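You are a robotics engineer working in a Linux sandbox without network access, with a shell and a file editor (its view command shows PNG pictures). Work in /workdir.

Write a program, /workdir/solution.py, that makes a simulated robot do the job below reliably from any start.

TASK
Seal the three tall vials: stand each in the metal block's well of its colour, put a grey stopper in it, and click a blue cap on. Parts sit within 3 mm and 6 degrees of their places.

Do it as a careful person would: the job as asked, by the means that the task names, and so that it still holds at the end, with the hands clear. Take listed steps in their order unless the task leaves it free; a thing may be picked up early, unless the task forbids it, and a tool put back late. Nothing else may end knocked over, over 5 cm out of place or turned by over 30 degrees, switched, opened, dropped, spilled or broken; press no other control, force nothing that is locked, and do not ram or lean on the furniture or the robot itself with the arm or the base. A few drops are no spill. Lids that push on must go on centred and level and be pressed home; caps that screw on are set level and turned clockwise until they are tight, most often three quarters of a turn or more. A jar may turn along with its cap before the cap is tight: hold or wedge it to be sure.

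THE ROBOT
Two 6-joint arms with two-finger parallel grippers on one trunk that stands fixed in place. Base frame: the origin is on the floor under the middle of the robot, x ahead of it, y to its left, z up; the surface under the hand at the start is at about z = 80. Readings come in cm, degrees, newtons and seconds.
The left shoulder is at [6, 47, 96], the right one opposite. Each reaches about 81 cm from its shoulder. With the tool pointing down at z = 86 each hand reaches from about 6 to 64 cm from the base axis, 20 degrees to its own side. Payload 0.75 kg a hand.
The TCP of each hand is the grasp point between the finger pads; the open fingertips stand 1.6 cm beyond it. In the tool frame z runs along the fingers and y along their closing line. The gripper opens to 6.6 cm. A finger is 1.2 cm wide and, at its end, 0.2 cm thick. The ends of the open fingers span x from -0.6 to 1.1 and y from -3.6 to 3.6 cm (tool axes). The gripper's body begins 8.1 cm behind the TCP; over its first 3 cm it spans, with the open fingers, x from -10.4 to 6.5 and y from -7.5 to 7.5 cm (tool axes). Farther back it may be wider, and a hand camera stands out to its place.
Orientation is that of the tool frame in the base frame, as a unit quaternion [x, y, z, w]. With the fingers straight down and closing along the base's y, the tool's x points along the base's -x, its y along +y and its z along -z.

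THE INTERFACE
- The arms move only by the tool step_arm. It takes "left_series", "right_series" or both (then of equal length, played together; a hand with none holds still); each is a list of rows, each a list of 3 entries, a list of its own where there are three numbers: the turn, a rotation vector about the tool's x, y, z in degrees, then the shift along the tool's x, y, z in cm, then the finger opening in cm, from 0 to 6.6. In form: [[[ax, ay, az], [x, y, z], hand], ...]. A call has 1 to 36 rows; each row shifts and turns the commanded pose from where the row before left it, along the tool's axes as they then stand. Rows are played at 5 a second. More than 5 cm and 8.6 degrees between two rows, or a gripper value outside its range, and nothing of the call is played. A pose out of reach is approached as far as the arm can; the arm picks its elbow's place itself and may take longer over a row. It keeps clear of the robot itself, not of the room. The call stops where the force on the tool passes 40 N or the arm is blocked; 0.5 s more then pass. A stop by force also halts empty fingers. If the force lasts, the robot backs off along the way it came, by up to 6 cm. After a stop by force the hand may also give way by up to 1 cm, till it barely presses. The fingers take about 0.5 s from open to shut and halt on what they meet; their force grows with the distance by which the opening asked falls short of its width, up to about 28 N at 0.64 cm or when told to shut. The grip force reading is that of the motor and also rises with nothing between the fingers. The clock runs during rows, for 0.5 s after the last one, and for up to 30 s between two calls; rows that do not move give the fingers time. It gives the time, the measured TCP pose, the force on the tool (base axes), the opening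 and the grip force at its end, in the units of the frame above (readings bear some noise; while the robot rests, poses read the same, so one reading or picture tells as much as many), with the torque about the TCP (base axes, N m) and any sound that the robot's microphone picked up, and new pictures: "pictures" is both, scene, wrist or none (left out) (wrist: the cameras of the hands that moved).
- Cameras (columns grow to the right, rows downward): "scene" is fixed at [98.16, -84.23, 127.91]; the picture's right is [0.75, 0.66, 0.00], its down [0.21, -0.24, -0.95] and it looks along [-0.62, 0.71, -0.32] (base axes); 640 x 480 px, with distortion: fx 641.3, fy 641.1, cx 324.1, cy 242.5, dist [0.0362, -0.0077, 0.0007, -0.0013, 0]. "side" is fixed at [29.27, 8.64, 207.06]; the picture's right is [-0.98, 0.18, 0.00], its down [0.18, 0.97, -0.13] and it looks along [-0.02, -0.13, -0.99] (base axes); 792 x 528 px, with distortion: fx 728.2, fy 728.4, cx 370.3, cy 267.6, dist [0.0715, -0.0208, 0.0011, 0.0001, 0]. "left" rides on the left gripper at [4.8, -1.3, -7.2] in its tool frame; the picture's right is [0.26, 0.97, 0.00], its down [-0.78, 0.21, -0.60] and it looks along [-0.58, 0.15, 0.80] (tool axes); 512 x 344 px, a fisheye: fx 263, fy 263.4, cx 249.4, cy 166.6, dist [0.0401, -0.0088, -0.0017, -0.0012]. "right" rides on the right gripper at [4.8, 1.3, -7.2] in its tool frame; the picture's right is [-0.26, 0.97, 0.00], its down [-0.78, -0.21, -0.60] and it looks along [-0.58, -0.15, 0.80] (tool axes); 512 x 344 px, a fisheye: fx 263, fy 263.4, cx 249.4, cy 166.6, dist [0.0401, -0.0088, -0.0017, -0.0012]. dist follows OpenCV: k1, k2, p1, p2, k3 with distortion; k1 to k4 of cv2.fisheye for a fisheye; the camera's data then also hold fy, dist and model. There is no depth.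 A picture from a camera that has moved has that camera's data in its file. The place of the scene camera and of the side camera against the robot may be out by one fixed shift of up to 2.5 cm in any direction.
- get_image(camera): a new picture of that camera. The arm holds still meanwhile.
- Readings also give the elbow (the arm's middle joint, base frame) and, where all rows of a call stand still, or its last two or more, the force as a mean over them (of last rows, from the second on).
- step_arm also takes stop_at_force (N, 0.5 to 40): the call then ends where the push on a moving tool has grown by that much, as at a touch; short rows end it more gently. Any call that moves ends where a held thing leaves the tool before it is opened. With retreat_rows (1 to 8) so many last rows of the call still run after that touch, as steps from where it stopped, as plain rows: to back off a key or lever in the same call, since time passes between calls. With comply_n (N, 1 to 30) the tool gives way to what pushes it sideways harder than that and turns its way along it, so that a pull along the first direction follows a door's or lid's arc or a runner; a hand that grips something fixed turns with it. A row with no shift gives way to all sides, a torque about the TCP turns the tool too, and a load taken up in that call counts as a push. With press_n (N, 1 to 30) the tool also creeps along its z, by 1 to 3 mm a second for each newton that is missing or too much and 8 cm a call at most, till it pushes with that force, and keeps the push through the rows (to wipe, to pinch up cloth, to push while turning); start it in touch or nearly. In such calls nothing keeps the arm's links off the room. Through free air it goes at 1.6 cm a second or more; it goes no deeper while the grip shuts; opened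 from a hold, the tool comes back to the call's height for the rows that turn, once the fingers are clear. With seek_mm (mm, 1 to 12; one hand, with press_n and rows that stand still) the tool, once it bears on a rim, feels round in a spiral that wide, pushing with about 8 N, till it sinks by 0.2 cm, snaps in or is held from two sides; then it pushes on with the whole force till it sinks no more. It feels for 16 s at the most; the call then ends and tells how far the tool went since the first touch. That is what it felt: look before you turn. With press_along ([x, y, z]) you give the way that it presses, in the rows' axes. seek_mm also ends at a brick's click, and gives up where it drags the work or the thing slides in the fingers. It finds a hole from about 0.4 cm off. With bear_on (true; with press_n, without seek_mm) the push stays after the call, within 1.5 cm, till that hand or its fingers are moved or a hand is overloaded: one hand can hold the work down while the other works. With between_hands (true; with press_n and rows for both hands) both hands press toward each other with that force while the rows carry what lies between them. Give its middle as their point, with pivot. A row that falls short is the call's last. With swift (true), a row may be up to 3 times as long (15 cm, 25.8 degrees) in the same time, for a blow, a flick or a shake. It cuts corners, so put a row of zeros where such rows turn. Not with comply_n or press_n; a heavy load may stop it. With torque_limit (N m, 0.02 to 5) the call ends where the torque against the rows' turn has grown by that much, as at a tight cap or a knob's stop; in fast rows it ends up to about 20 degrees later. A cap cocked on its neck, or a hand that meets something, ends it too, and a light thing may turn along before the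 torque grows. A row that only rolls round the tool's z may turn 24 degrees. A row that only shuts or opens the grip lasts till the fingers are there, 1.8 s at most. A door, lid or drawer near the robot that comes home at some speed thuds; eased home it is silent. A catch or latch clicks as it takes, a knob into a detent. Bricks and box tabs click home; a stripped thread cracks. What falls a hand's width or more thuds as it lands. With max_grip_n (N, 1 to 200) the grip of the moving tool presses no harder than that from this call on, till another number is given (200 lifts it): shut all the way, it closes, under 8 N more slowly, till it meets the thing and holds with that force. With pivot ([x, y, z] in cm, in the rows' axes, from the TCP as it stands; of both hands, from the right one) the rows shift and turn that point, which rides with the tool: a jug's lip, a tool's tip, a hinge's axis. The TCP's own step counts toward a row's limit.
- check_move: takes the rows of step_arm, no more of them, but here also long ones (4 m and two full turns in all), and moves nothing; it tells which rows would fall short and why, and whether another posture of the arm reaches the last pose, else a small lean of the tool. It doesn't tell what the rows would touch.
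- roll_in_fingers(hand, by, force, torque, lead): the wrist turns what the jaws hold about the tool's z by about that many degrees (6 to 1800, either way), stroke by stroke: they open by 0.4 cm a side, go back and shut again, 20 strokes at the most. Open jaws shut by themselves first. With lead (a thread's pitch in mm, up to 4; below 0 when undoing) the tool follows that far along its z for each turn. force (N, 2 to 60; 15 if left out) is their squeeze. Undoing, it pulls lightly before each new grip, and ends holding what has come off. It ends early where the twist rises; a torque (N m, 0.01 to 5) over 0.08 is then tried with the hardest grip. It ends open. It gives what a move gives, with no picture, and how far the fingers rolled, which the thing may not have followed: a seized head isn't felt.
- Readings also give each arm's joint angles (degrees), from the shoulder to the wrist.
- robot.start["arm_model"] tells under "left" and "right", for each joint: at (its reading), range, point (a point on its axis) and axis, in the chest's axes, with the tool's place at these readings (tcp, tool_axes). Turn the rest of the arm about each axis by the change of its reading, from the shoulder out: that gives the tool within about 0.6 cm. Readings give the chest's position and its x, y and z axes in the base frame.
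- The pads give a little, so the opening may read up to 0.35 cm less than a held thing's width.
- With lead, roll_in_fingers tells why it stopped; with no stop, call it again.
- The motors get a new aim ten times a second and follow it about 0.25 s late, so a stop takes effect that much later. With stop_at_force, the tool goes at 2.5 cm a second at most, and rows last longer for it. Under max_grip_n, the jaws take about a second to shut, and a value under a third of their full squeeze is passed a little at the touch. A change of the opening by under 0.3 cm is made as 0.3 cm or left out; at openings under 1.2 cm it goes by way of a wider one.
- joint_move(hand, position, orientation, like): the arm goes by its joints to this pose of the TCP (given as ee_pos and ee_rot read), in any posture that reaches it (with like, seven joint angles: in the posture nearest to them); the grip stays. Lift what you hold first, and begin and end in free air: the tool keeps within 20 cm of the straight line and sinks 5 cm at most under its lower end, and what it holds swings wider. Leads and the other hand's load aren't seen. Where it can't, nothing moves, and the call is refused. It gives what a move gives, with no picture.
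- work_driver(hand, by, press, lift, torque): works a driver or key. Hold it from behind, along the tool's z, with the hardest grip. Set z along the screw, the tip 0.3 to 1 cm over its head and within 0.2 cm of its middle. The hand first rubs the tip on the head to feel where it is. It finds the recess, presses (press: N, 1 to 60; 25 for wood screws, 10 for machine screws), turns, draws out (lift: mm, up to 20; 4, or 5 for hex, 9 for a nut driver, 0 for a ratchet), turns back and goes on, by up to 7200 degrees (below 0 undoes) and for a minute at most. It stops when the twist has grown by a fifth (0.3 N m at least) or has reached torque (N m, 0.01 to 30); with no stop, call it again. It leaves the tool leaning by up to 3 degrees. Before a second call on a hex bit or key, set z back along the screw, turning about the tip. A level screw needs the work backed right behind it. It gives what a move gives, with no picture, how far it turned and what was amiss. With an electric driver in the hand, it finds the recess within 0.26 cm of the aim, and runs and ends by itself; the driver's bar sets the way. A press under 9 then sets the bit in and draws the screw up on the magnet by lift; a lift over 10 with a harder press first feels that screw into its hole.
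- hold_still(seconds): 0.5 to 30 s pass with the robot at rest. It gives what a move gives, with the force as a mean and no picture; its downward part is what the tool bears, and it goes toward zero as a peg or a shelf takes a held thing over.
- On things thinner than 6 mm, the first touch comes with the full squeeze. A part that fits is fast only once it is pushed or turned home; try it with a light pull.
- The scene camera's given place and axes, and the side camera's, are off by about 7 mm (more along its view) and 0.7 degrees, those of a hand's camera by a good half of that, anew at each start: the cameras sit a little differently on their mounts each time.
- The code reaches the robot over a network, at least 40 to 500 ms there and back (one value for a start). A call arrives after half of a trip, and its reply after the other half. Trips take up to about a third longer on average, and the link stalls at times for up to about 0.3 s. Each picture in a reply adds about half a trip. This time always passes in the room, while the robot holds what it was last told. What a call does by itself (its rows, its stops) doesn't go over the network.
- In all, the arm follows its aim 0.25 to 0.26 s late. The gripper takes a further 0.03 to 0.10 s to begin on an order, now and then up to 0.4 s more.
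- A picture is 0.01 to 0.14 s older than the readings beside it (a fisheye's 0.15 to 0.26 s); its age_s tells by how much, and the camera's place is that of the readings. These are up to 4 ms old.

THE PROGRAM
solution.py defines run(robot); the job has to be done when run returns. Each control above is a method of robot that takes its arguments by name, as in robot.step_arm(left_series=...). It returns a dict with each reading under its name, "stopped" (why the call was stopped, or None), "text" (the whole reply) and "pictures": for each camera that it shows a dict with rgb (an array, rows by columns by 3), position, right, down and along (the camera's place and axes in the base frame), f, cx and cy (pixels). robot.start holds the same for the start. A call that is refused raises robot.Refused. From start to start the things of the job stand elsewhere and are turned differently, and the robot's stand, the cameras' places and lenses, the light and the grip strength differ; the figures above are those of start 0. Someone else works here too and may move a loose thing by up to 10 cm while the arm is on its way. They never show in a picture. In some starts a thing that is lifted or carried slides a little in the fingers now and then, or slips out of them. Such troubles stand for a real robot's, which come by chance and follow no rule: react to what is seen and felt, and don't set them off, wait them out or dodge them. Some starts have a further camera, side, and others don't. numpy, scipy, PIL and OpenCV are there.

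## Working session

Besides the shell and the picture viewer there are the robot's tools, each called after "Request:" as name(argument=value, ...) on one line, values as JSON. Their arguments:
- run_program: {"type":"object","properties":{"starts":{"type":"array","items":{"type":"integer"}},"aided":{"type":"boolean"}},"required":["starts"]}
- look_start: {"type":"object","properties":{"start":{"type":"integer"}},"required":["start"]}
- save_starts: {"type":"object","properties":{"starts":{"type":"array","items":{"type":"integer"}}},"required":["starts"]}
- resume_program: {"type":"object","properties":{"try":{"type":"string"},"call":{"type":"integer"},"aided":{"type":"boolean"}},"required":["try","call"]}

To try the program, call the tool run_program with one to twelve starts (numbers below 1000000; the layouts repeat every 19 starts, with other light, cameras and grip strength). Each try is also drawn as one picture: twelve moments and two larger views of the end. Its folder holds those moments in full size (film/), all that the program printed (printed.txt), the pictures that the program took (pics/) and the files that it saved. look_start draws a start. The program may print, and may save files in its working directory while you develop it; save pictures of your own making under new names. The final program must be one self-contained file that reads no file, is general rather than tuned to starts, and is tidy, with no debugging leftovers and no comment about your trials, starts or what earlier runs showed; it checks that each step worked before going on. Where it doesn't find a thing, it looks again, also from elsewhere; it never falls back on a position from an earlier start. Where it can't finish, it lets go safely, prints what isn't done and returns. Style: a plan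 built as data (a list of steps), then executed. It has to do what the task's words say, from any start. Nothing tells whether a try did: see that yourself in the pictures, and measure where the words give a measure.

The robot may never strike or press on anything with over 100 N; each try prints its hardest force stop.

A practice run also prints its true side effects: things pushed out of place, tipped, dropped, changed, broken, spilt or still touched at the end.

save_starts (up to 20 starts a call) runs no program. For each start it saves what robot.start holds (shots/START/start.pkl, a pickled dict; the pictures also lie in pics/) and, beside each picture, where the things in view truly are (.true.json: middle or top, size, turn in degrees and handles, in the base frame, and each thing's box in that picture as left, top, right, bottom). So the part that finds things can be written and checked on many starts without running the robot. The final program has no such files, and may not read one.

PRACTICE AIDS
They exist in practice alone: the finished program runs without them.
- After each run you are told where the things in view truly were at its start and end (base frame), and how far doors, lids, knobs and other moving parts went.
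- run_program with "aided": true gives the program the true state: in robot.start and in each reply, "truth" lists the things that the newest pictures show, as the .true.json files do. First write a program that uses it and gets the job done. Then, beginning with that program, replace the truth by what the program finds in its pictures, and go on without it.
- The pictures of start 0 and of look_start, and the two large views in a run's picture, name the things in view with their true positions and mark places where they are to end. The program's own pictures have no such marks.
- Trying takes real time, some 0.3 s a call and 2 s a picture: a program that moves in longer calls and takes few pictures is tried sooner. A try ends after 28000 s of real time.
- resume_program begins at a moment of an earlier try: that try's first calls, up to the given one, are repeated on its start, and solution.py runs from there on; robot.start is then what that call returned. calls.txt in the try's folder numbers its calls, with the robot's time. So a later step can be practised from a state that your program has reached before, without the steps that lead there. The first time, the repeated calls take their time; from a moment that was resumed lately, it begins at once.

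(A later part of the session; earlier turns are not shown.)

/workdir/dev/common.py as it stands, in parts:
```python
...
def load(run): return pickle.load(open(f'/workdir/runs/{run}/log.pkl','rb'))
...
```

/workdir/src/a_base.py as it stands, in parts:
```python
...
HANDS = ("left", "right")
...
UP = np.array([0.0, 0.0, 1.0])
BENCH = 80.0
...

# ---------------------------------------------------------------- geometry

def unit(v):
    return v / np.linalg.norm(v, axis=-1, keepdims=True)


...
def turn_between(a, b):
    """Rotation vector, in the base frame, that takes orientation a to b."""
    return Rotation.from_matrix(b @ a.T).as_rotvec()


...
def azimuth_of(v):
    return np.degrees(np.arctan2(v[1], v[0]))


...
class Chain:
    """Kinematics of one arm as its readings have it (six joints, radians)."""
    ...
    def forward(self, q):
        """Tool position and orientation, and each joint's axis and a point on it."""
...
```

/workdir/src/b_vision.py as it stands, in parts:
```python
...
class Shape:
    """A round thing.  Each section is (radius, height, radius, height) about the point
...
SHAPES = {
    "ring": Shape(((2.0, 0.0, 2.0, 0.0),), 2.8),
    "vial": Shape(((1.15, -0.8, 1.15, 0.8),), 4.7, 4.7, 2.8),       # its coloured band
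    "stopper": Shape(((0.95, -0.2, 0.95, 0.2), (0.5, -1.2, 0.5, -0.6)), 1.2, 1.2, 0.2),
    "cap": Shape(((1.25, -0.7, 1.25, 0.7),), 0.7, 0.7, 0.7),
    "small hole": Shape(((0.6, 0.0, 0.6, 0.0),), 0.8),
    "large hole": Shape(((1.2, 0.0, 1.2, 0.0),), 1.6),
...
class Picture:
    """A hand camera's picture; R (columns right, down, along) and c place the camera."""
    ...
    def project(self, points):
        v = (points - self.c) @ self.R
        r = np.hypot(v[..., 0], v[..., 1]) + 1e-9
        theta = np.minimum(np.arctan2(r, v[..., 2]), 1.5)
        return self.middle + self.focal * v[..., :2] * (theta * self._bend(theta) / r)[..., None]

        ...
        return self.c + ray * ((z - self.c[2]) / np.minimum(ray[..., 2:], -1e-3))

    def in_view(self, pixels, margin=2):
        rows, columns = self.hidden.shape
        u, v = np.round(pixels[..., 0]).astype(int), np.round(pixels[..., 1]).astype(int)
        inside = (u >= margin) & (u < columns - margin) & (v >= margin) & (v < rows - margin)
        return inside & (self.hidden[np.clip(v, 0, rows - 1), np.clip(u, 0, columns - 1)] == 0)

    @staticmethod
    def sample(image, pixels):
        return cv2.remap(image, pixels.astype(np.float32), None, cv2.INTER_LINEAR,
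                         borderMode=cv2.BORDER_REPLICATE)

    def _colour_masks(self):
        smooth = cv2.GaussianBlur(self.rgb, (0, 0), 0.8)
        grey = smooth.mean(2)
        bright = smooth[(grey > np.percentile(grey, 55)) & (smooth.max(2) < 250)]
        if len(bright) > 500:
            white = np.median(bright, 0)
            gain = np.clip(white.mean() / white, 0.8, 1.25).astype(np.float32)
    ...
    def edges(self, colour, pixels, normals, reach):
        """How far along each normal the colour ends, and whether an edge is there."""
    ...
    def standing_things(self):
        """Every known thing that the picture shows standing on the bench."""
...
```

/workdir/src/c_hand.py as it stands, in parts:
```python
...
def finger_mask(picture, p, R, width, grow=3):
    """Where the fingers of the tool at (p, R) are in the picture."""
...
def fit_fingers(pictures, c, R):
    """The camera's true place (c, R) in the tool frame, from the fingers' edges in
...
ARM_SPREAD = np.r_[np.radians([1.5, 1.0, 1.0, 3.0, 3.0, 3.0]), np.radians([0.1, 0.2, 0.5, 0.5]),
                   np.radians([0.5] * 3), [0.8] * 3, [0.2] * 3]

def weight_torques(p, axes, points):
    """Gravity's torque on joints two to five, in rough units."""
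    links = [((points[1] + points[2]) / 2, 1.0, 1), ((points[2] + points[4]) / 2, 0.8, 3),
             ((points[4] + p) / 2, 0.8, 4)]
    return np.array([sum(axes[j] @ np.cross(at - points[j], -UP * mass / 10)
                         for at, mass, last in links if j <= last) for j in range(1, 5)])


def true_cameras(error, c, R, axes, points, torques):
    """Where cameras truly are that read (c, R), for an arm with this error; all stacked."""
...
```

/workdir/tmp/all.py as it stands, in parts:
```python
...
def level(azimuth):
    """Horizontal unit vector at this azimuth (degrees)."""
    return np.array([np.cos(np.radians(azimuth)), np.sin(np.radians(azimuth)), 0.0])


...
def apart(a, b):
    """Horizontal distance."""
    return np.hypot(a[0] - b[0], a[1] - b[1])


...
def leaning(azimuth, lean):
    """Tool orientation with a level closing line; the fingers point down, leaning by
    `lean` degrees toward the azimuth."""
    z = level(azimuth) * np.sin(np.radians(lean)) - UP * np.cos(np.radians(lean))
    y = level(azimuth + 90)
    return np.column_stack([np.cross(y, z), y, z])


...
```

```bash
cd /workdir; cat runs/004_start6/solution.py; cut -c1-170 runs/004_start6/log.txt | head -100
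```

```text
import sys; sys.path.insert(0,'/workdir/dev')
from lib import *
def run(robot):
    b=Bot(robot)
    park={'left':[18,50,104],'right':[18,-50,104]}
    for h in SH: b.go(h,park[h],ori(radial(h,park[h]),0))
    h='left'
    for P in ([48,-2,93],[35,15,93]):
        az=radial(h,P); R=ori(az,35); b.go(h,np.array(P)+[0,0,5],R); b.go(h,P,R,tag='at')
        A=Rot.from_euler('z',az,degrees=True).as_matrix()
        for ax in range(3):
            for s in (1,-1,-1,1):
                for i in range(8): b.rel(h,A[:,ax]*s*.15,tag=f'ax{ax}')
        for k in range(6):
            b.go(h,np.array(P)+[0,0,5],R,tag='up'); b.go(h,P,R,tag='down',step=[2.5,1,.5][k%3])
    b.save()
1  l cmd [ 18.  50. 104.] err [ 0.06 -0.21 -0.07] [-0.38 -0.62 -0.14] F [2.9, 0.0, 2.5] w 6.6 0.0 t 3.2  
2  r cmd [ 18. -50. 104.] err [-0.27  0.01 -0.18] [ 1.22 -0.38 -0.21] F [3.3, -1.7, 2.7] w 6.6 0.1 t 7.8  
3  l cmd [48. -2. 98.] err [ 0.47  0.51 -0.38] [0.92 0.37 0.82] F [-9.7, 11.0, -2.4] w 6.6 0.0 t 13.4  
4 at l cmd [48. -2. 93.] err [0.57 0.2  0.26] [ 0.34 -0.19  0.58] F [1.3, -0.9, 3.1] w 6.6 0.1 t 14.4  
5 ax0 l cmd [48.1  -2.11 93.  ] err [ 0.48  0.32 -0.1 ] [ 0.57 -0.02  0.53] F [-4.9, 6.1, 1.2] w 6.6 0.0 t 15.2  
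6 ax0 l cmd [48.2  -2.23 93.  ] err [ 0.35  0.43 -0.33] [0.78 0.16 0.57] F [-8.5, 10.6, -1.2] w 6.6 0.0 t 16.0  
7 ax0 l cmd [48.29 -2.34 93.  ] err [ 0.39  0.42 -0.27] [0.78 0.16 0.57] F [-8.4, 11.4, -0.9] w 6.6 0.1 t 16.8  
8 ax0 l cmd [48.39 -2.46 93.  ] err [ 0.33  0.45 -0.29] [0.78 0.16 0.57] F [-8.6, 10.7, -0.2] w 6.6 0.0 t 17.7  
9 ax0 l cmd [48.49 -2.57 93.  ] err [ 0.37  0.4  -0.3 ] [0.78 0.16 0.57] F [-9.1, 10.2, 0.1] w 6.6 0.1 t 18.5  
10 ax0 l cmd [48.59 -2.68 93.  ] err [ 0.27  0.5  -0.32] [0.78 0.16 0.57] F [-7.5, 9.3, 0.2] w 6.6 0.1 t 19.3  
11 ax0 l cmd [48.68 -2.8  93.  ] err [ 0.27  0.5  -0.27] [0.78 0.16 0.57] F [-9.0, 11.6, -0.7] w 6.6 0.0 t 20.1  
12 ax0 l cmd [48.78 -2.91 93.  ] err [ 0.31  0.44 -0.3 ] [0.78 0.16 0.57] F [-9.6, 11.2, -1.2] w 6.6 0.1 t 20.9  
13 ax0 l cmd [48.68 -2.8  93.  ] err [ 0.45  0.29 -0.24] [0.62 0.08 0.51] F [1.1, -1.5, 1.8] w 6.6 0.1 t 21.7  
14 ax0 l cmd [48.59 -2.68 93.  ] err [ 0.42  0.28 -0.59] [0.87 0.36 0.54] F [5.7, -5.8, 1.9] w 6.6 0.1 t 22.5  
15 ax0 l cmd [48.49 -2.57 93.  ] err [ 0.46  0.22 -0.85] [1.05 0.4  0.46] F [6.8, -8.2, 1.3] w 6.6 0.1 t 23.3  
16 ax0 l cmd [48.39 -2.46 93.  ] err [ 0.42  0.26 -1.34] [1.3  0.68 0.5 ] F [8.9, -9.8, 0.8] w 6.6 0.0 t 24.1  
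17 ax0 l cmd [48.29 -2.34 93.  ] err [ 0.46  0.2  -1.53] [1.5  0.87 0.54] F [10.8, -10.9, -1.1] w 6.6 0.1 t 24.9  
18 ax0 l cmd [48.2  -2.23 93.  ] err [ 0.42  0.25 -1.68] [1.5  0.87 0.54] F [11.5, -11.8, -0.5] w 6.6 0.0 t 25.7  
19 ax0 l cmd [48.1  -2.11 93.  ] err [ 0.41  0.21 -1.65] [1.53 0.85 0.44] F [10.4, -12.3, -0.3] w 6.6 0.1 t 26.5  
20 ax0 l cmd [48. -2. 93.] err [ 0.35  0.26 -1.66] [1.58 0.95 0.43] F [10.9, -11.6, -1.3] w 6.6 0.0 t 27.3  
21 ax0 l cmd [47.9  -1.89 93.  ] err [ 0.4   0.22 -1.64] [1.53 0.85 0.44] F [10.2, -11.4, -1.1] w 6.6 0.1 t 28.1  
22 ax0 l cmd [47.8  -1.77 93.  ] err [ 0.41  0.17 -1.58] [1.53 0.85 0.44] F [11.1, -11.7, -0.5] w 6.6 0.1 t 28.9  
23 ax0 l cmd [47.71 -1.66 93.  ] err [ 0.43  0.15 -1.62] [1.53 0.85 0.44] F [10.4, -11.6, -1.3] w 6.6 0.1 t 29.7  
24 ax0 l cmd [47.61 -1.54 93.  ] err [ 0.41  0.15 -1.5 ] [1.53 0.85 0.44] F [10.4, -10.6, -1.2] w 6.6 0.2 t 30.5  
25 ax0 l cmd [47.51 -1.43 93.  ] err [ 0.37  0.2  -1.59] [1.53 0.85 0.44] F [10.2, -11.5, -0.6] w 6.6 0.0 t 31.3  
26 ax0 l cmd [47.41 -1.32 93.  ] err [ 0.4   0.19 -1.5 ] [1.53 0.85 0.44] F [11.2, -11.0, -1.7] w 6.6 0.0 t 32.0  
27 ax0 l cmd [47.32 -1.2  93.  ] err [ 0.35  0.19 -1.42] [1.55 0.81 0.3 ] F [10.8, -11.2, -1.4] w 6.6 0.1 t 32.9  
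28 ax0 l cmd [47.22 -1.09 93.  ] err [ 0.4   0.13 -1.38] [1.55 0.81 0.3 ] F [10.8, -10.5, -1.4] w 6.6 0.1 t 33.6  
29 ax0 l cmd [47.32 -1.2  93.  ] err [ 0.29  0.23 -1.36] [1.55 0.81 0.3 ] F [7.5, -7.1, -1.2] w 6.6 0.1 t 34.5  
30 ax0 l cmd [47.41 -1.32 93.  ] err [ 0.21  0.32 -1.25] [1.45 0.85 0.27] F [-3.3, 5.2, -3.6] w 6.6 0.0 t 35.2  
31 ax0 l cmd [47.51 -1.43 93.  ] err [ 0.24  0.28 -0.85] [1.12 0.48 0.35] F [-5.5, 6.3, -2.3] w 6.6 0.1 t 36.0  
32 ax0 l cmd [47.61 -1.54 93.  ] err [ 0.23  0.29 -0.56] [0.92 0.3  0.3 ] F [-7.3, 8.9, -1.4] w 6.6 0.0 t 36.8  
33 ax0 l cmd [47.71 -1.66 93.  ] err [ 0.2   0.31 -0.26] [0.77 0.25 0.28] F [-8.3, 9.7, -1.5] w 6.6 0.1 t 37.6  
34 ax0 l cmd [47.8  -1.77 93.  ] err [ 0.19  0.35 -0.28] [0.77 0.25 0.28] F [-7.9, 9.5, -0.9] w 6.6 0.1 t 38.4  
35 ax0 l cmd [47.9  -1.89 93.  ] err [ 0.2   0.32 -0.36] [0.77 0.25 0.28] F [-8.4, 9.8, -1.4] w 6.6 0.1 t 39.2  
36 ax0 l cmd [48. -2. 93.] err [ 0.21  0.29 -0.4 ] [0.77 0.25 0.28] F [-8.4, 10.6, -0.6] w 6.6 0.0 t 40.0  
37 ax1 l cmd [48.11 -1.9  93.  ] err [ 0.12  0.16 -0.43] [0.77 0.25 0.28] F [-8.8, 10.4, -1.0] w 6.6 0.2 t 40.8  
38 ax1 l cmd [48.23 -1.8  93.  ] err [-0.01  0.04 -0.38] [0.7  0.16 0.4 ] F [-8.7, 10.7, -0.3] w 6.6 0.1 t 41.6  
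39 ax1 l cmd [48.34 -1.71 93.  ] err [-0.12 -0.11 -0.4 ] [0.69 0.25 0.11] F [-9.0, 9.9, 0.3] w 6.6 0.1 t 42.4  
40 ax1 l cmd [48.46 -1.61 93.  ] err [-0.24 -0.22 -0.4 ] [0.69 0.25 0.11] F [-6.3, 6.0, 0.6] w 6.6 0.0 t 43.2  
41 ax1 l cmd [48.57 -1.51 93.  ] err [-0.21 -0.22 -0.39] [0.66 0.26 0.21] F [-5.4, 5.5, -0.2] w 6.6 0.0 t 44.0  
42 ax1 l cmd [48.68 -1.41 93.  ] err [-0.19 -0.2  -0.44] [0.66 0.26 0.21] F [-4.2, 3.0, 1.1] w 6.6 0.0 t 44.8  
43 ax1 l cmd [48.8  -1.32 93.  ] err [-0.14 -0.16 -0.43] [0.66 0.26 0.21] F [-5.6, 5.3, -0.6] w 6.6 0.0 t 45.6  
44 ax1 l cmd [48.91 -1.22 93.  ] err [-0.2  -0.19 -0.42] [0.69 0.25 0.11] F [-1.8, 0.6, 0.6] w 6.6 0.1 t 46.4  
45 ax1 l cmd [48.8  -1.32 93.  ] err [-0.09 -0.09 -0.42] [0.69 0.25 0.11] F [1.9, -0.7, 1.8] w 6.6 0.1 t 47.2  
46 ax1 l cmd [48.68 -1.41 93.  ] err [ 0.04  0.01 -0.43] [0.69 0.25 0.11] F [-1.8, 1.6, -0.4] w 6.6 0.0 t 48.0  
47 ax1 l cmd [48.57 -1.51 93.  ] err [ 0.17  0.12 -0.43] [0.79 0.2  0.14] F [-2.2, 3.0, 0.2] w 6.6 0.1 t 48.8  
48 ax1 l cmd [48.46 -1.61 93.  ] err [ 0.3   0.24 -0.43] [0.77 0.25 0.28] F [-2.9, 4.5, -0.3] w 6.6 0.0 t 49.6  
49 ax1 l cmd [48.34 -1.71 93.  ] err [ 0.48  0.37 -0.44] [0.72 0.31 0.53] F [0.9, 1.2, 1.7] w 6.6 0.0 t 50.4  
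50 ax1 l cmd [48.23 -1.8  93.  ] err [ 0.47  0.35 -0.43] [0.7  0.16 0.4 ] F [-5.8, 7.4, -0.5] w 6.6 0.0 t 51.2  
51 ax1 l cmd [48.11 -1.9  93.  ] err [ 0.47  0.35 -0.43] [0.7  0.16 0.4 ] F [-5.4, 7.6, 0.4] w 6.6 0.0 t 52.0  
52 ax1 l cmd [48. -2. 93.] err [ 0.46  0.35 -0.44] [0.7  0.16 0.4 ] F [2.3, -0.4, 0.4] w 6.6 0.0 t 52.8  
53 ax1 l cmd [47.89 -2.1  93.  ] err [ 0.46  0.38 -0.46] [0.84 0.21 0.41] F [-2.3, 3.7, 0.0] w 6.6 0.1 t 53.6  
54 ax1 l cmd [47.77 -2.2  93.  ] err [ 0.49  0.39 -0.46] [0.84 0.21 0.41] F [1.3, 0.9, 1.3] w 6.6 0.0 t 54.4  
55 ax1 l cmd [47.66 -2.29 93.  ] err [ 0.52  0.41 -0.48] [0.84 0.21 0.41] F [0.6, 1.6, 1.1] w 6.6 0.0 t 55.2  
56 ax1 l cmd [47.54 -2.39 93.  ] err [ 0.46  0.32 -0.47] [0.7  0.16 0.4 ] F [3.7, -3.3, 1.9] w 6.6 0.0 t 56.0  
57 ax1 l cmd [47.43 -2.49 93.  ] err [ 0.4   0.29 -0.45] [0.7  0.16 0.4 ] F [2.1, -1.7, 1.8] w 6.6 0.1 t 56.8  
58 ax1 l cmd [47.32 -2.59 93.  ] err [ 0.41  0.3  -0.45] [0.84 0.21 0.41] F [0.4, 2.0, 0.9] w 6.6 0.1 t 57.6  
59 ax1 l cmd [47.2  -2.68 93.  ] err [ 0.45  0.35 -0.46] [0.7  0.16 0.4 ] F [-1.6, 2.8, -0.1] w 6.6 0.1 t 58.4  
60 ax1 l cmd [47.09 -2.78 93.  ] err [ 0.42  0.31 -0.45] [0.84 0.21 0.41] F [-4.8, 6.6, -0.7] w 6.6 0.0 t 59.2  
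61 ax1 l cmd [47.2  -2.68 93.  ] err [ 0.31  0.21 -0.45] [0.7  0.16 0.4 ] F [-3.4, 3.8, 0.5] w 6.6 0.0 t 60.0  
62 ax1 l cmd [47.32 -2.59 93.  ] err [ 0.18  0.1  -0.45] [0.7  0.16 0.4 ] F [-4.7, 6.1, 0.2] w 6.6 0.0 t 60.8  
63 ax1 l cmd [47.43 -2.49 93.  ] err [ 0.05 -0.02 -0.45] [0.74 0.26 0.38] F [-4.5, 4.7, 0.1] w 6.6 0.0 t 61.6  
64 ax1 l cmd [47.54 -2.39 93.  ] err [-0.09 -0.15 -0.45] [0.69 0.25 0.11] F [-1.9, 1.3, 0.8] w 6.6 0.0 t 62.4  
65 ax1 l cmd [47.66 -2.29 93.  ] err [-0.13 -0.16 -0.46] [0.74 0.34 0.09] F [-1.7, 0.7, 0.4] w 6.6 0.1 t 63.2  
66 ax1 l cmd [47.77 -2.2  93.  ] err [-0.09 -0.12 -0.49] [0.74 0.34 0.09] F [-3.8, 3.0, 0.0] w 6.6 0.1 t 64.0  
67 ax1 l cmd [47.89 -2.1  93.  ] err [-0.13 -0.2  -0.45] [0.69 0.25 0.11] F [0.2, -0.7, 1.1] w 6.6 0.0 t 64.8  
68 ax1 l cmd [48. -2. 93.] err [-0.11 -0.24 -0.45] [0.68 0.13 0.02] F [3.5, -4.9, 1.7] w 6.6 0.1 t 65.6  
69 ax2 l cmd [48.   -2.   93.15] err [-0.13 -0.2  -0.63] [0.79 0.2  0.14] F [-1.8, 2.2, 0.3] w 6.6 0.1 t 66.4  
70 ax2 l cmd [48.  -2.  93.3] err [-0.14 -0.07 -0.85] [1.07 0.47 0.07] F [-3.4, 2.9, -1.7] w 6.6 0.0 t 67.2  
71 ax2 l cmd [48.   -2.   93.45] err [-0.17 -0.02 -1.03] [1.16 0.67 0.04] F [-5.7, 4.9, -2.8] w 6.6 0.0 t 68.0  
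72 ax2 l cmd [48.  -2.  93.6] err [-0.15 -0.03 -1.04] [1.16 0.67 0.04] F [-5.5, 5.4, -2.1] w 6.6 0.1 t 68.8  
73 ax2 l cmd [48.   -2.   93.75] err [-0.14 -0.01 -1.12] [ 1.29  0.61 -0.02] F [-4.7, 4.3, -2.5] w 6.6 0.0 t 69.6  
74 ax2 l cmd [48.  -2.  93.9] err [-0.14 -0.   -1.15] [1.32 0.75 0.11] F [-5.1, 4.7, -2.7] w 6.6 0.0 t 70.4  
75 ax2 l cmd [48.   -2.   94.05] err [-0.12 -0.02 -1.22] [1.32 0.75 0.11] F [-4.9, 5.6, -2.9] w 6.6 0.0 t 71.2  
76 ax2 l cmd [48.  -2.  94.2] err [-0.1  -0.03 -1.14] [1.28 0.65 0.12] F [-4.5, 4.9, -2.4] w 6.6 0.1 t 72.0  
77 ax2 l cmd [48.   -2.   94.05] err [-0.06 -0.05 -0.94] [1.28 0.65 0.12] F [-4.6, 4.6, -1.0] w 6.6 0.1 t 72.8  
78 ax2 l cmd [48.  -2.  93.9] err [-0.03 -0.09 -0.74] [1.12 0.57 0.06] F [-3.4, 4.3, -1.0] w 6.6 0.0 t 73.5  
79 ax2 l cmd [48.   -2.   93.75] err [ 0.01 -0.14 -0.57] [1.   0.38 0.19] F [-6.5, 6.3, -0.2] w 6.6 0.1 t 74.3  
80 ax2 l cmd [48.  -2.  93.6] err [ 0.08 -0.21 -0.44] [0.79 0.2  0.14] F [2.8, -5.3, 2.1] w 6.6 0.0 t 75.1  
81 ax2 l cmd [48.   -2.   93.45] err [ 0.04 -0.17 -0.52] [0.79 0.2  0.14] F [4.4, -5.5, 2.4] w 6.6 0.1 t 75.9  
82 ax2 l cmd [48.  -2.  93.3] err [ 0.06 -0.18 -0.4 ] [0.64 0.15 0.12] F [3.9, -5.2, 1.9] w 6.6 0.0 t 76.7  
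83 ax2 l cmd [48.   -2.   93.15] err [ 0.07 -0.19 -0.28] [0.6  0.05 0.14] F [3.3, -3.6, 1.3] w 6.6 0.0 t 77.5  
84 ax2 l cmd [48. -2. 93.] err [ 0.08 -0.21 -0.16] [0.59 0.02 0.09] F [2.0, -4.0, 3.0] w 6.6 0.1 t 78.3  
85 ax2 l cmd [48.   -2.   92.85] err [ 0.1  -0.22 -0.01] [ 0.44 -0.04  0.07] F [1.6, -2.0, 3.3] w 6.6 0.0 t 79.1  
86 ax2 l cmd [48.  -2.  92.7] err [ 0.13 -0.25  0.09] [ 0.22 -0.18  0.17] F [-0.3, -1.5, 3.0] w 6.6 0.0 t 79.9  
87 ax2 l cmd [48.   -2.   92.55] err [ 0.09 -0.22  0.06] [ 0.39 -0.14  0.09] F [1.3, -1.4, 3.3] w 6.6 0.0 t 80.7  
88 ax2 l cmd [48.  -2.  92.4] err [ 0.03 -0.13 -0.07] [0.6  0.05 0.14] F [2.5, -4.0, 2.9] w 6.6 0.0 t 81.5  
89 ax2 l cmd [48.   -2.   92.25] err [ 0.   -0.1  -0.09] [0.6  0.05 0.14] F [3.4, -3.6, 2.3] w 6.6 0.0 t 82.3  
90 ax2 l cmd [48.  -2.  92.1] err [ 0.   -0.12 -0.07] [ 0.41 -0.02  0.17] F [2.2, -3.3, 2.3] w 6.6 0.0 t 83.1  
91 ax2 l cmd [48.   -2.   91.95] err [ 0.01 -0.12  0.06] [ 0.41 -0.02  0.17] F [1.7, -1.5, 2.3] w 6.6 0.0 t 83.9  
92 ax2 l cmd [48.  -2.  91.8] err [ 0.03 -0.12  0.15] [ 0.36 -0.12  0.19] F [1.4, -1.7, 3.2] w 6.6 0.0 t 84.7  
93 ax2 l cmd [48.   -2.   91.95] err [ 0.02 -0.1  -0.03] [ 0.36 -0.12  0.19] F [-2.3, 2.1, 1.3] w 6.6 0.0 t 85.5  
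94 ax2 l cmd [48.  -2.  92.1] err [ 0.   -0.04 -0.23] [0.49 0.06 0.06] F [-2.6, 2.5, 0.5] w 6.6 0.1 t 86.3  
95 ax2 l cmd [48.   -2.   92.25] err [-0.02 -0.01 -0.41] [0.64 0.15 0.12] F [0.8, -0.8, 0.8] w 6.6 0.0 t 87.1  
96 ax2 l cmd [48.  -2.  92.4] err [-0.09  0.07 -0.61] [0.85 0.33 0.17] F [-2.4, 3.6, -1.0] w 6.6 0.0 t 87.9  
97 ax2 l cmd [48.   -2.   92.55] err [-0.12  0.11 -0.78] [1.07 0.47 0.07] F [-8.0, 7.2, -1.7] w 6.6 0.0 t 88.7  
98 ax2 l cmd [48.  -2.  92.7] err [-0.11  0.11 -0.84] [1.07 0.47 0.07] F [-6.6, 5.8, -1.6] w 6.6 0.1 t 89.5  
99 ax2 l cmd [48.   -2.   92.85] err [-0.11  0.13 -0.97] [1.23 0.55 0.14] F [-5.2, 6.3, -1.8] w 6.6 0.2 t 90.3  
100 ax2 l cmd [48. -2. 93.] err [-0.11  0.14 -1.04] [1.28 0.65 0.12] F [-5.3, 5.3, -2.2] w 6.6 0.1 t 91.1  
```

```bash
cd /workdir/dev; cat > t14.py <<'E'
from common import *
import json
for s in range(19):
    T={}
    for f in glob.glob(f'../shots/{s}/pics/*.true.json'):
        for t in json.load(open(f))['things']: T[(t['name'],tuple(t['centre']))]=t
    T=list(T.values())
    P=[t for t in T if any(k in t['name'] for k in('headspace','rubber','snap'))]
    def boxd(p,b):
        u=level(b['yaw']);v=level(b['yaw']+90);d=np.array(p)-b['centre']
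        return np.hypot(max(abs(d@u)-b['size'][0]/2,0),max(abs(d@v)-b['size'][1]/2,0))
    g=lambda n:[t for t in T if n in t['name']]
    bowl=g('bowl');blk=g('block')[0]
    db=min(apart(p['centre'],bowl[0]['centre'])-7.8 for p in P) if bowl else -1
    dk=min(boxd(p['centre'],blk) for p in P)
    dh=min(boxd(p['centre'],h) for p in P for h in g('holder'))
    dp=min(apart(a['centre'],b['centre']) for a,b in combinations(P,2))
    dv=min(apart(a['centre'],b['centre']) for a in P for b in g('headspace') if a is not b)
    others=set(t['name'] for t in T)-set(t['name'] for t in P)-{'sealing block','vial holder','stopper holder','bowl of water','top drawer'}
    print(s,len(P),'bowl %.1f block %.1f holder %.1f part %.1f vial %.1f'%(db,dk,dh,dp,dv),'blk-bowl %.1f'%(boxd(bowl[0]['centre'],blk)-7.8),blk['centre'][:2],blk['yaw'],bowl[0]['centre'][:2],others)
E
python3 t14.py
```

```text
0 9 bowl 9.4 block 6.9 holder 5.0 part 6.4 vial 6.4 blk-bowl 14.9 [43.5, -4.6] -79.0 [55.0, 25.0] {'bench cloth'}Traceback (most recent call last):
  File "/workdir/dev/t14.py", line 20, in <module>
    print(s,len(P),'bowl %.1f block %.1f holder %.1f part %.1f vial %.1f'%(db,dk,dh,dp,dv),'blk-bowl %.1f'%(boxd(bowl[0]['centre'],blk)-7.8),blk['centre'][:2],blk['yaw'],bowl[0]['centre'][:2],others)
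                                                                                                                 ~~~~^^^
IndexError: list index out of range
```

```bash
cd /workdir/dev; sed -i "s/^    bowl=g('bowl');/    bowl=g('bowl') or [dict(centre=list(np.array(g('vial holder')[0]['centre'])+[23.5,5,0]))];/" t14.py; python3 t14.py
```

```text
0 9 bowl 9.4 block 6.9 holder 5.0 part 6.4 vial 6.4 blk-bowl 14.9 [43.5, -4.6] -79.0 [55.0, 25.0] {'bench cloth'}
1 9 bowl 5.9 block 3.6 holder 4.5 part 5.8 vial 5.8 blk-bowl 20.7 [38.8, -2.2] 16.0 [np.float64(65.0), np.float64(25.0)] {'bench cloth'}
2 9 bowl 9.5 block 5.2 holder 4.3 part 4.2 vial 7.8 blk-bowl 8.0 [46.0, 19.2] -97.0 [np.float64(60.0), np.float64(40.0)] {'bench cloth'}
3 9 bowl 6.9 block 7.9 holder 3.2 part 4.8 vial 7.5 blk-bowl 13.3 [54.0, -8.3] -102.0 [np.float64(65.0), np.float64(20.0)] {'bench cloth'}
4 9 bowl 7.8 block 4.6 holder 3.5 part 4.1 vial 5.5 blk-bowl 17.8 [51.7, -8.8] 4.0 [65.0, 20.0] {'bench cloth'}
5 9 bowl 10.4 block 4.4 holder 1.8 part 5.0 vial 5.0 blk-bowl 9.9 [45.8, -3.2] -105.0 [60.0, 20.0] {'bench cloth', 'sponge'}
6 9 bowl 8.6 block 3.7 holder 4.3 part 5.9 vial 7.8 blk-bowl 9.8 [40.5, 18.3] -84.0 [55.0, 40.0] {'bench cloth', 'sponge'}
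7 9 bowl 10.8 block 3.6 holder 2.8 part 5.0 vial 5.0 blk-bowl 10.6 [42.6, 5.1] -93.0 [55.0, 30.0] {'bench cloth'}
8 9 bowl 8.0 block 3.1 holder 3.8 part 4.7 vial 4.7 blk-bowl 10.8 [42.3, 11.4] 105.0 [55.0, 35.0] {'balance power key', 'tare key', 'bench cloth'}
9 9 bowl 2.8 block 4.2 holder 1.5 part 5.3 vial 8.6 blk-bowl 16.2 [37.0, 5.9] -91.0 [np.float64(58.8), np.float64(30.0)] {'bench cloth'}
10 9 bowl 8.6 block 3.6 holder 3.8 part 5.7 vial 6.9 blk-bowl 18.3 [40.7, 12.9] -15.0 [65.0, 35.0] {'bench cloth'}
11 9 bowl 8.5 block 4.7 holder 3.6 part 5.5 vial 5.5 blk-bowl 7.5 [46.2, 16.4] 99.0 [60.0, 35.0] {'bench cloth'}
12 9 bowl 11.8 block 6.5 holder 3.9 part 5.8 vial 5.8 blk-bowl 8.7 [48.6, 1.7] 76.0 [60.0, 25.0] set()
13 9 bowl 9.5 block 4.4 holder 1.8 part 4.4 vial 4.4 blk-bowl 12.0 [42.7, -1.3] -86.0 [55.0, 25.0] {'bench cloth', 'marker pen'}
14 9 bowl 5.5 block 8.4 holder 4.9 part 5.2 vial 5.2 blk-bowl 11.0 [48.9, -0.9] -102.0 [60.0, 25.0] {'bench cloth', 'sponge'}
15 9 bowl 5.7 block 3.3 holder 3.5 part 5.9 vial 7.7 blk-bowl 10.2 [51.9, 10.9] -97.0 [np.float64(65.0), np.float64(35.0)] set()
16 9 bowl 23.3 block 6.6 holder 3.5 part 5.7 vial 8.2 blk-bowl 10.6 [58.1, 4.8] -92.0 [np.float64(70.0), np.float64(30.0)] set()
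17 9 bowl 19.5 block 3.2 holder 3.3 part 5.3 vial 6.2 blk-bowl 16.6 [43.3, 3.2] 177.0 [55.0, 30.0] {'bench cloth', 'sponge'}
18 9 bowl 10.4 block 4.4 holder 3.1 part 6.7 vial 6.7 blk-bowl 20.1 [41.1, 1.5] 167.0 [55.0, 30.0] {'bench cloth'}
```

```bash
cd /workdir; cat runs/003_start6/solution.py; python3 - <<'E'
import re
s=open('/workdir/src/a_base.py').read()
s=s.replace('''    @staticmethod
    def jacobian(p, axes, points):
        return np.vstack([np.cross(axes, p - points).T, axes.T])
''','''    def inverse(self, p, R, q, pose=None):
        """Joints near q that put the tool at (p, R), or None; pose corrects `forward`."""
        for _ in range(25):
            state = self.forward(q)
            here, axes, points = state[0], state[2], state[3]
            true_p, true_R = pose(*state) if pose else state[:2]
            miss = np.r_[p - true_p, turn_between(true_R, R)]
            if np.abs(miss).max() < 1e-4:
                return q
            J = np.vstack([np.cross(axes, here - points).T, axes.T])
            step = np.linalg.solve(J.T @ J + 1e-5 * np.eye(6), J.T @ miss)
            q = q + step / max(1.0, np.abs(step).max() / 0.5)
        return None
''')
open('/workdir/src/a_base.py','w').write(s)
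s=open('/workdir/src/b_vision.py').read()
s=s.replace('''    "ring": Shape(((2.0, 0.0, 2.0, 0.0),), 2.8),
    "vial": Shape(((1.15, -0.8, 1.15, 0.8),), 4.7, 4.7, 2.8),       # its coloured band
    "stopper": Shape(((0.95, -0.2, 0.95, 0.2), (0.5, -1.2, 0.5, -0.6)), 1.2, 1.2, 0.2),
    "cap": Shape(((1.25, -0.7, 1.25, 0.7),), 0.7, 0.7, 0.7),
''','''    "ring": Shape(((1.96, 0.0, 1.96, 0.0),), 2.8),
    "vial": Shape(((1.14, -0.84, 1.14, 0.84),), 4.7, 4.7, 2.8),     # its coloured band
    "stopper": Shape(((0.96, -0.2, 0.96, 0.2), (0.6, -1.02, 0.62, -0.5)), 1.17, 1.17, 0.2),
    "cap": Shape(((1.27, -0.68, 1.27, 0.68),), 0.71, 0.71, 0.69),
''')
open('/workdir/src/b_vision.py','w').write(s)
s=open('/workdir/src/c_hand.py').read()
s=s.replace("np.radians([0.5] * 3), [0.8] * 3, [0.2] * 3]","np.radians([0.4] * 3), [0.15] * 3, [0.25] * 3]")
open('/workdir/src/c_hand.py','w').write(s)
E
cat > src/d_survey.py <<'E'


# ---------------------------------------------------------------- what stands where

@dataclass(eq=False)
class View:
    """A picture, with the arm's readings in the form that `true_cameras` takes."""
    hand: str
    picture: Picture
    reading: tuple
    found: list = field(default_factory=list)       # (kind, colour, ray in the camera's axes)


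@dataclass(eq=False)
class Mark:
    """A thing that stands on the bench, and the rays along which views have seen it."""
    kind: str
    colour: str
    at: np.ndarray
    rays: dict = field(default_factory=dict)
    belief: float = 0.0     # rises when it is seen, falls when it should be and isn't
    gone: bool = False


class Survey:
    """The things on the bench and the arms' errors, adjusted together."""

    def __init__(self):
        self.error = {hand: np.zeros(len(ARM_SPREAD)) for hand in HANDS}
        self.views, self.marks = [], []

    def place(self, view):
        c, R = true_cameras(self.error[view.hand], *(x[None] for x in view.reading))
        view.picture.c, view.picture.R = c[0], R[0]

    def add(self, view, gate=0.7):
        picture = view.picture
        view.found = [(fit.kind, fit.colour, unit((fit.centre - picture.c) @ picture.R))
                      for fit in picture.standing_things()]
        self.views.append(view)
        self.match(view, gate)
        if gate < 1:
            self.check(view)
        self.adjust(gate)

    def match(self, view, gate):
        """Give each find to the nearest mark of its sort, or begin a new mark."""
        self.place(view)
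        picture = view.picture
        for kind, colour, ray in view.found:
            way = picture.R @ ray
            distance = (BENCH + SHAPES[kind].height - picture.c[2]) / min(way[2], -0.05)
            at = picture.c + way * distance
            alike = [m for m in self.marks if (m.kind, m.colour) == (kind, colour)
                     and not m.gone and view not in m.rays]
            misses = [np.linalg.norm(np.cross(m.at - at, way)) for m in alike]
            single = gate > 1 and kind in ("ring", "vial")
            if alike and min(misses) < gate * (2.5 if single else 1):
                mark = alike[int(np.argmin(misses))]
            else:
                mark = Mark(kind, colour, at)
                self.marks.append(mark)
            mark.rays[view] = ray
            mark.belief = min(max(mark.belief, 0) + 1, 4)

    def check(self, view):
        """Look straight at each mark that the view should show and hasn't."""
        picture = view.picture
        for mark in self.marks:
            if mark.gone or view in mark.rays or np.linalg.norm(mark.at - picture.c) > 40:
                continue
            if not picture.in_view(picture.project(mark.at), margin=20):
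                continue
            fit = picture.fit(mark.kind, mark.colour, mark.at, reach=3.0)
            if fit and fit.support > 0.55 and fit.agreement > 0.7 and self.agrees(fit, mark, view):
                mark.rays[view] = unit((fit.centre - picture.c) @ picture.R)
                mark.belief = min(mark.belief + 0.5, 4)
            else:
                mark.belief -= 0.5
        self.marks = [m for m in self.marks if m.belief > -1 or len(m.rays) > 3]

    @staticmethod
    def agrees(fit, mark, view):
        ray, off = mark.at - view.picture.c, fit.centre - mark.at
        return (np.linalg.norm(np.cross(unit(ray), off)) < 0.4
                and abs(unit(ray) @ off) < 0.1 * np.linalg.norm(ray))

    def rebuild(self):
        """Sort all finds afresh, ever more strictly, as the calibration gets better."""
        for gate in (1.0, 0.6):
            self.marks = []
            for view in self.views:
                self.match(view, gate)
            self.adjust(gate)
        for view in self.views:
            self.place(view)
            self.check(view)
        self.adjust(gate)

    def adjust(self, gate):
        """Robust least squares over the arms' errors and the places of the marks."""
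        marks = [m for m in self.marks if len(m.rays) > 1]
        if not marks:
            return
        number = {view: i for i, view in enumerate(self.views)}
        views, which, rays = map(np.array, zip(*[(number[view], k, ray) for k, m in enumerate(marks)
                                                 for view, ray in m.rays.items()]))
        sides = np.array([HANDS.index(view.hand) for view in self.views])
        readings = [np.array(x) for x in zip(*[view.reading for view in self.views])]
        errors = np.array([self.error[hand] for hand in HANDS])
        places = np.array([m.at for m in marks])
        blur = np.array([0.06 if m.kind == "vial" else 0.03 for m in marks])[which]

        def misses(errors, places):
            (c0, R0), (c1, R1) = (true_cameras(error, *readings) for error in errors)
            c, R = np.where(sides[:, None], c1, c0), np.where(sides[:, None, None], R1, R0)
            ways = np.einsum("ni,nij->nj", places[which] - c[views], R[views])
            noise = np.hypot(0.0015, blur / np.linalg.norm(ways, axis=1))
            return (unit(ways) - rays) / noise[:, None]

        n, rows = len(ARM_SPREAD), np.arange(len(rays))
        prior = np.r_[np.tile(ARM_SPREAD, 2) ** -2.0, np.full(2 * len(marks), 1e-2)]
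        for scale in (12 * gate, 5 * gate, max(2.0, 2 * gate)):
            miss = misses(errors, places)
            J = np.zeros((len(rays), 3, len(prior)))
            for k, e in enumerate(np.eye(n)):
                J[rows, :, sides[views] * n + k] = (misses(errors + 1e-5 * e, places) - miss) * 1e5
            for k, e in enumerate(np.eye(3)[:2]):
                J[rows, :, 2 * n + 2 * which + k] = (misses(errors, places + 1e-5 * e) - miss) * 1e5
            weight = np.repeat(1 / (1 + (miss ** 2).sum(1) / scale ** 2), 3)
            J = J.reshape(-1, len(prior))
            drift = np.r_[errors.ravel(), np.zeros(2 * len(marks))]
            step = np.linalg.solve(J.T @ (J * weight[:, None]) + np.diag(prior),
                                   -J.T @ (weight * miss.ravel()) - prior * drift)
            errors = errors + step[:2 * n].reshape(2, n)
            places[:, :2] += step[2 * n:].reshape(-1, 2)
        self.error = dict(zip(HANDS, errors))
        self.misfit = np.median(np.linalg.norm(miss, axis=1))
        for mark, at in zip(marks, places):
            mark.at = at

    def standing(self, kind, colour=None):
        """The marks of this sort that can be trusted, the surest first."""
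        marks = [m for m in self.marks if m.kind == kind and colour in (None, m.colour)
                 and not m.gone and m.belief > 0 and len(m.rays) > 1]
        return sorted(marks, key=lambda m: (-m.belief, -len(m.rays)))
E
cat > src/e_arm.py <<'E'


# ---------------------------------------------------------------- one arm

# Friction holds each joint until its command is this far ahead of it.
PLAY = np.radians([0.35, 0.75, 0.75, 0.35, 0.2, 0.15])
LONGEST_REACH = 58.8        # from the shoulder to the wrist, short of a straight elbow
HAND_LENGTH = 20.0


class Arm:
    """Moves one arm to true poses and takes its camera's pictures."""

    def __init__(self, robot, hand, survey):
        start = robot.start
        self.robot, self.hand, self.survey = robot, hand, survey
        self.side = 1 if hand == "left" else -1
        self.chain = Chain(start["arm_model"][hand], np.array(start["chest position"]))
        self.read(start)
        self.aim, self.slack, self.opening = self.q, np.zeros(6), self.width
        picture, (p, R) = Picture(start["pictures"][hand]), self.chain.forward(self.q)[:2]
        self.camera = (picture.c - p) @ R, R.T @ picture.R

    def read(self, reply):
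        p = np.array(reply[self.hand + "_ee_pos"])
        R = Rotation.from_quat(reply[self.hand + "_ee_rot"]).as_matrix()
        rough = np.radians(reply[self.hand + "_joint angles"])[Chain.USED]
        exact = self.chain.inverse(p, R, rough)
        self.q = rough if exact is None else exact
        self.width = reply[self.hand + "_width"]
        self.force = np.array(reply[self.hand + "_contact_force"])
        self.reply = reply

    def reading(self, p, R, axes, points):
        return (p + R @ self.camera[0], R @ self.camera[1], axes, points,
                weight_torques(p, axes, points))

    def corrected(self, *state):
        c, R = true_cameras(self.survey.error[self.hand], *(x[None] for x in self.reading(*state)))
        R = R[0] @ self.camera[1].T
        return c[0] - R @ self.camera[0], R

    def pose(self):
        """Where the tool truly is."""
        return self.corrected(*self.chain.forward(self.q))

    def bearing(self, p):
        return azimuth_of(p - self.chain.shoulder)

    def joints(self, p, R, seed=None):
        """Joints that truly put the tool at (p, R), or None if they are beyond the arm."""
        wrist = p - HAND_LENGTH * R[:, 2]
        if np.linalg.norm(wrist - self.chain.shoulder) > LONGEST_REACH + 3:
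            return None
        if seed is None:
            bearing = self.bearing(wrist)
            twist = (bearing + 90 - azimuth_of(R[:, 1]) + 180) % 360 - 180
            seed = np.radians([-bearing, 10, 80, 0, 70, -twist])
        q = self.chain.inverse(p, R, seed, self.corrected)
        if q is None:
            return None
        low, high = self.chain.limits.T
        points = self.chain.forward(q)[3]
        within = np.all((q > low + 0.04) & (q < high - 0.04))
        return q if within and np.linalg.norm(points[4] - points[1]) <= LONGEST_REACH else None

    def play(self, aims, opening=None, picture=False, **options):
        """Command these joint angles, one row each."""
        self.opening = self.opening if opening is None else opening
        poses = [self.chain.forward(q)[:2] for q in [self.aim, *aims]]
        rows = [[np.degrees(R.T @ turn_between(R, next_R)).tolist(),
                 (R.T @ (next_p - p)).tolist(), float(self.opening)]
                for (p, R), (next_p, next_R) in zip(poses, poses[1:])]
        before = self.q
        self.read(self.robot.step_arm(**{self.hand + "_series": rows},
                                      pictures="wrist" if picture else "none", **options))
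        self.slack = np.clip(self.slack + aims[-1] - self.aim - (self.q - before), -PLAY, PLAY)
        self.aim = aims[-1]
        if self.reply["stopped"] or "out of reach" in self.reply["text"]:
            self.aim, self.slack = self.q, np.zeros(6)
        return not self.reply["stopped"]

    def sweep(self, p, R, opening=None, pace=3.0):
        """Move through free air to (p, R), by the joints, never sinking below the straight way."""
        goal = self.joints(p, R)
        if goal is None:
            raise Trouble("a place is out of reach")
        first = self.aim
        ends = [self.chain.forward(q)[0][2] for q in (first, goal)]
        dense = [self.chain.forward(q)[:2] for q in np.linspace(first, goal, 9)]
        length = max(max(np.linalg.norm(b[0] - a[0]) / pace,
                         np.degrees(np.linalg.norm(turn_between(a[1], b[1]))) / 6.5)
                     for a, b in zip(dense, dense[1:]))
        shares = np.linspace(0, 1, int(8 * length) + 2)[1:]
        aims = []
        for share in shares:
            q = first + (goal - first) * share
            here, facing = self.chain.forward(q)[:2]
            sunk = ends[0] + (ends[1] - ends[0]) * share - here[2]
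            raised = self.chain.inverse(here + UP * sunk, facing, q) if sunk > 0.3 else None
            aims.append(q if raised is None else raised)
        for i in range(0, len(aims), 36):
            if not self.play(aims[i:i + 36], opening):
                raise Trouble("the arm met something on its way")

    def step(self, p, R, rows=1, **options):
        """One move toward (p, R) that first takes up each joint's play."""
        goal = self.chain.inverse(p, R, self.q, self.corrected)
        if goal is None:
            raise Trouble("a place is out of reach")
        way = goal - self.q
        way[np.abs(way) < np.radians([0.012, 0.012, 0.015, 0.15, 0.15, 0.2])] = 0
        take_up = np.where(way != 0, np.sign(way) * PLAY - self.slack, 0)
        return self.play(list(self.aim + take_up + np.outer(np.linspace(0, 1, rows + 1), way)),
                         **options)

    def look(self):
        """A view from where the arm rests."""
        self.play([self.aim] * 2, picture=True)
        view = View(self.hand, Picture(self.reply["pictures"][self.hand]),
                    self.reading(*self.chain.forward(self.q)))
        self.survey.place(view)
        view.picture.hidden = finger_mask(view.picture, *self.pose(), self.width)
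        return view

    def find_fingers(self):
        """Tell the camera's true place on the tool from the fingers' edges."""
        picture = self.look().picture
        c, R, share = fit_fingers([(picture, self.width)], *self.camera)
        if share > 0.7:
            self.camera = c, R
        return share > 0.7
E
python3 - <<'E'
s=open('/workdir/src/a_base.py').read()
s=s.replace('''

# ---------------------------------------------------------------- geometry
''','''

class Trouble(Exception):
    """A step went wrong; it may be tried again."""


# ---------------------------------------------------------------- geometry
''')
open('/workdir/src/a_base.py','w').write(s)
E
cat > dev/shim.py <<'E'
# development wrapper: logs every call, keeps replies
import pickle, time, numpy as np
np.set_printoptions(suppress=True,precision=2,linewidth=200)
def log(*a):
    with open('log.txt','a') as f: print(*a,file=f)
class Spy:
    def __init__(s,robot):
        s._r=robot; s.start=robot.start; s.Refused=robot.Refused; s.n=0; s.truth=robot.start.get('truth'); s.LOG=[('start',{},robot.start)]
    def __getattr__(s,name):
        f=getattr(s._r,name)
        def call(**kw):
            r=f(**kw); s.n+=1; s.LOG.append((name,kw,r))
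            if r.get('truth'): s.truth=r['truth']
            h='left' if 'left_series' in kw or kw.get('hand')=='left' else 'right'
            lines=[l for l in r['text'].split('\n') if l and not l.split(':')[0] in r and 'joints allow' not in l and 'mean force' not in l]
            if h+'_ee_pos' in r: log(f'#{s.n}',name[:4],h[0],len(kw.get(h+'_series',[])),'P' if r.get('pictures') else '',r[h+'_ee_pos'],'F',r[h+'_contact_force'],'w',r[h+'_width'],r[h+'_grip_force'],'t',r['clock'],r['stopped'] or '',lines or '')
            return r
        return call
    def save(s): pickle.dump(s.LOG,open('log.pkl','wb'))
    def find(s,name,near=None):
        T=[t for t in s.truth if name in t['name']]
        if near is not None: T.sort(key=lambda t:np.linalg.norm(np.array(t['centre'][:2])-near[:2]))
        return T[0] if T else None
E
cat > dev/mk.sh <<'E'
#!/bin/bash
# mk.sh probe.py : src (a..e or all) + probe -> solution.py
cd /workdir; (cat src/*.py; echo; echo "import sys; sys.path.insert(0,'/workdir/dev')"; echo "from shim import *"; cat "$@") > solution.py; python3 -m py_compile solution.py && wc -l solution.py
E
chmod +x dev/mk.sh
```

```text
import sys; sys.path.insert(0,'/workdir/dev')
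from lib import *
def run(robot):
    b=Bot(robot); rng=np.random.default_rng(1)
    blk=np.array([t for t in robot.start['truth'] if t['name']=='sealing block'][0]['centre'])
    park={'left':[18,50,104],'right':[18,-50,104]}
    for h in SH: b.go(h,park[h],ori(radial(h,park[h]),0))
    for h in SH:
        k=0
        while k<26:
            tilt=rng.choice([0,15,30,40]); z=rng.uniform(93,104)
            p=np.array([rng.uniform(20,50),blk[1]+rng.uniform(-25,25),z])
            az=radial(h,p)+rng.uniform(-40,40); R=ori(az,tilt)
            if reach(h,p,R)>59: continue
            look=R.apply([-.45,0,.89]); q=p+look*(81-z)/look[2]
            if np.linalg.norm(q[:2]-blk[:2]+[4,0])>14: continue
            b.go(h,p,R,pic='wrist',still=2,tag='view'); k+=1
            if k in (3,10):
                for i in range(4): b.hold(h,.5)
                b.hold(h,5)
                for i in range(4): b.go(h,pic='wrist' if i==3 else 'none',tag='zero')
        b.go(h,park[h],ori(radial(h,park[h]),0),pic='both')
    b.save()
```

```bash
cd /workdir; cat > dev/p_common.py <<'E'
TOUR = [(22, 42, 104, -20, -5), (20, 24, 104, 0, -5), (18, 6, 103, -20, 0), (26, -2, 100, -60, 10),
        (32, 4, 97, -10, 20), (40, 2, 97, -80, 25), (42, 10, 95, -45, 35), (48, 18, 99, -110, 10),
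        (38, 16, 96, -40, 0), (30, 22, 95, 10, 25), (28, 16, 96, -110, 15), (44, 34, 100, -100, 0),
        (32, 30, 102, 30, -10)]
def park(a): 
    p=np.array([18,50*a.side,104.]); a.sweep(p,leaning(a.bearing(p),0),pace=4.5)
def truth_marks(T):
    L=[]
    for t in T:
        if 'yaw' not in t: continue
        c=np.array(t['centre']);u=level(t['yaw']);n=t['name']
        if n=='sealing block': L+=[('ring',k,c+u*s) for s,k in zip((-5.6,0,5.6),COLOURS)]
        if n=='snap cap': L.append(('cap','blue',c))
        if n=='rubber stopper': L.append(('stopper','grey',c))
        if 'headspace' in n: L.append(('vial',dict(wood='red',cork='green',resin='yellow')[n.split()[0]],c))
        if 'holder' in n: L+=[('large hole' if 'vial' in n else 'small hole','dark',c+u*s) for s in(-5.6,0,5.6)]
    return L
def report(S,T):
    M=truth_marks(T)
    for m in sorted(S.marks,key=lambda m:m.kind):
        d=[(m.at-t[2])[:2] for t in M if t[:2]==(m.kind,m.colour)]
        log(m.kind,m.colour,m.at,len(m.rays),m.belief,min(d,key=np.linalg.norm) if d else None)
    log('misfit',S.misfit)
    for h in HANDS: log(np.degrees(S.error[h][:13]),S.error[h][13:])
def calibrate(robot):
    S=Survey(); A={h:Arm(robot,h,S) for h in HANDS}
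    for a in A.values(): park(a)
    for a in A.values():
        for i,(x,y,z,az,lean) in enumerate(TOUR):
            a.sweep(np.array([x,y*a.side,z]),leaning(az*a.side,lean),pace=4.5)
            if i==1: pass
            if not getattr(a,'ok',False): a.ok=a.find_fingers(); log('fingers',a.ok,a.camera[0])
            t=time.process_time(); S.add(a.look(),gate=2.5); log('cpu',time.process_time()-t,len(S.views[-1].found),len(S.marks))
        park(a)
    t=time.process_time(); S.rebuild(); log('rebuild',time.process_time()-t)
    return S,A
E
cat > dev/p1.py <<'E'
def run(robot):
    robot=Spy(robot)
    try:
        S,A=calibrate(robot); report(S,robot.start['truth'])
        a=A['left']; rng=np.random.default_rng(0)
        for P,lean in (([48,-2,92],35),([35,15,92],10),([25,30,92],0),([45,10,92],20)):
            P=np.array(P,float); R=leaning(a.bearing(P)+rng.uniform(-30,30),lean)
            a.sweep(P+UP*6,R)
            for dz in (5,5,4,4,3,2.5,2,1.6,1.2,.9,.6,.3,0,0,0):
                if dz==2: P=P+np.r_[rng.normal(0,.1,2),0]
                a.step(P+UP*dz,R); p,Q=a.pose(); log('ERR',dz,p-P-UP*dz,np.degrees(turn_between(R,Q)),'slack',a.slack/PLAY)
            a.sweep(P+UP*6,R)
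    finally: robot.save()
E
dev/mk.sh dev/p_common.py dev/p1.py
```

```text
797 solution.py
```

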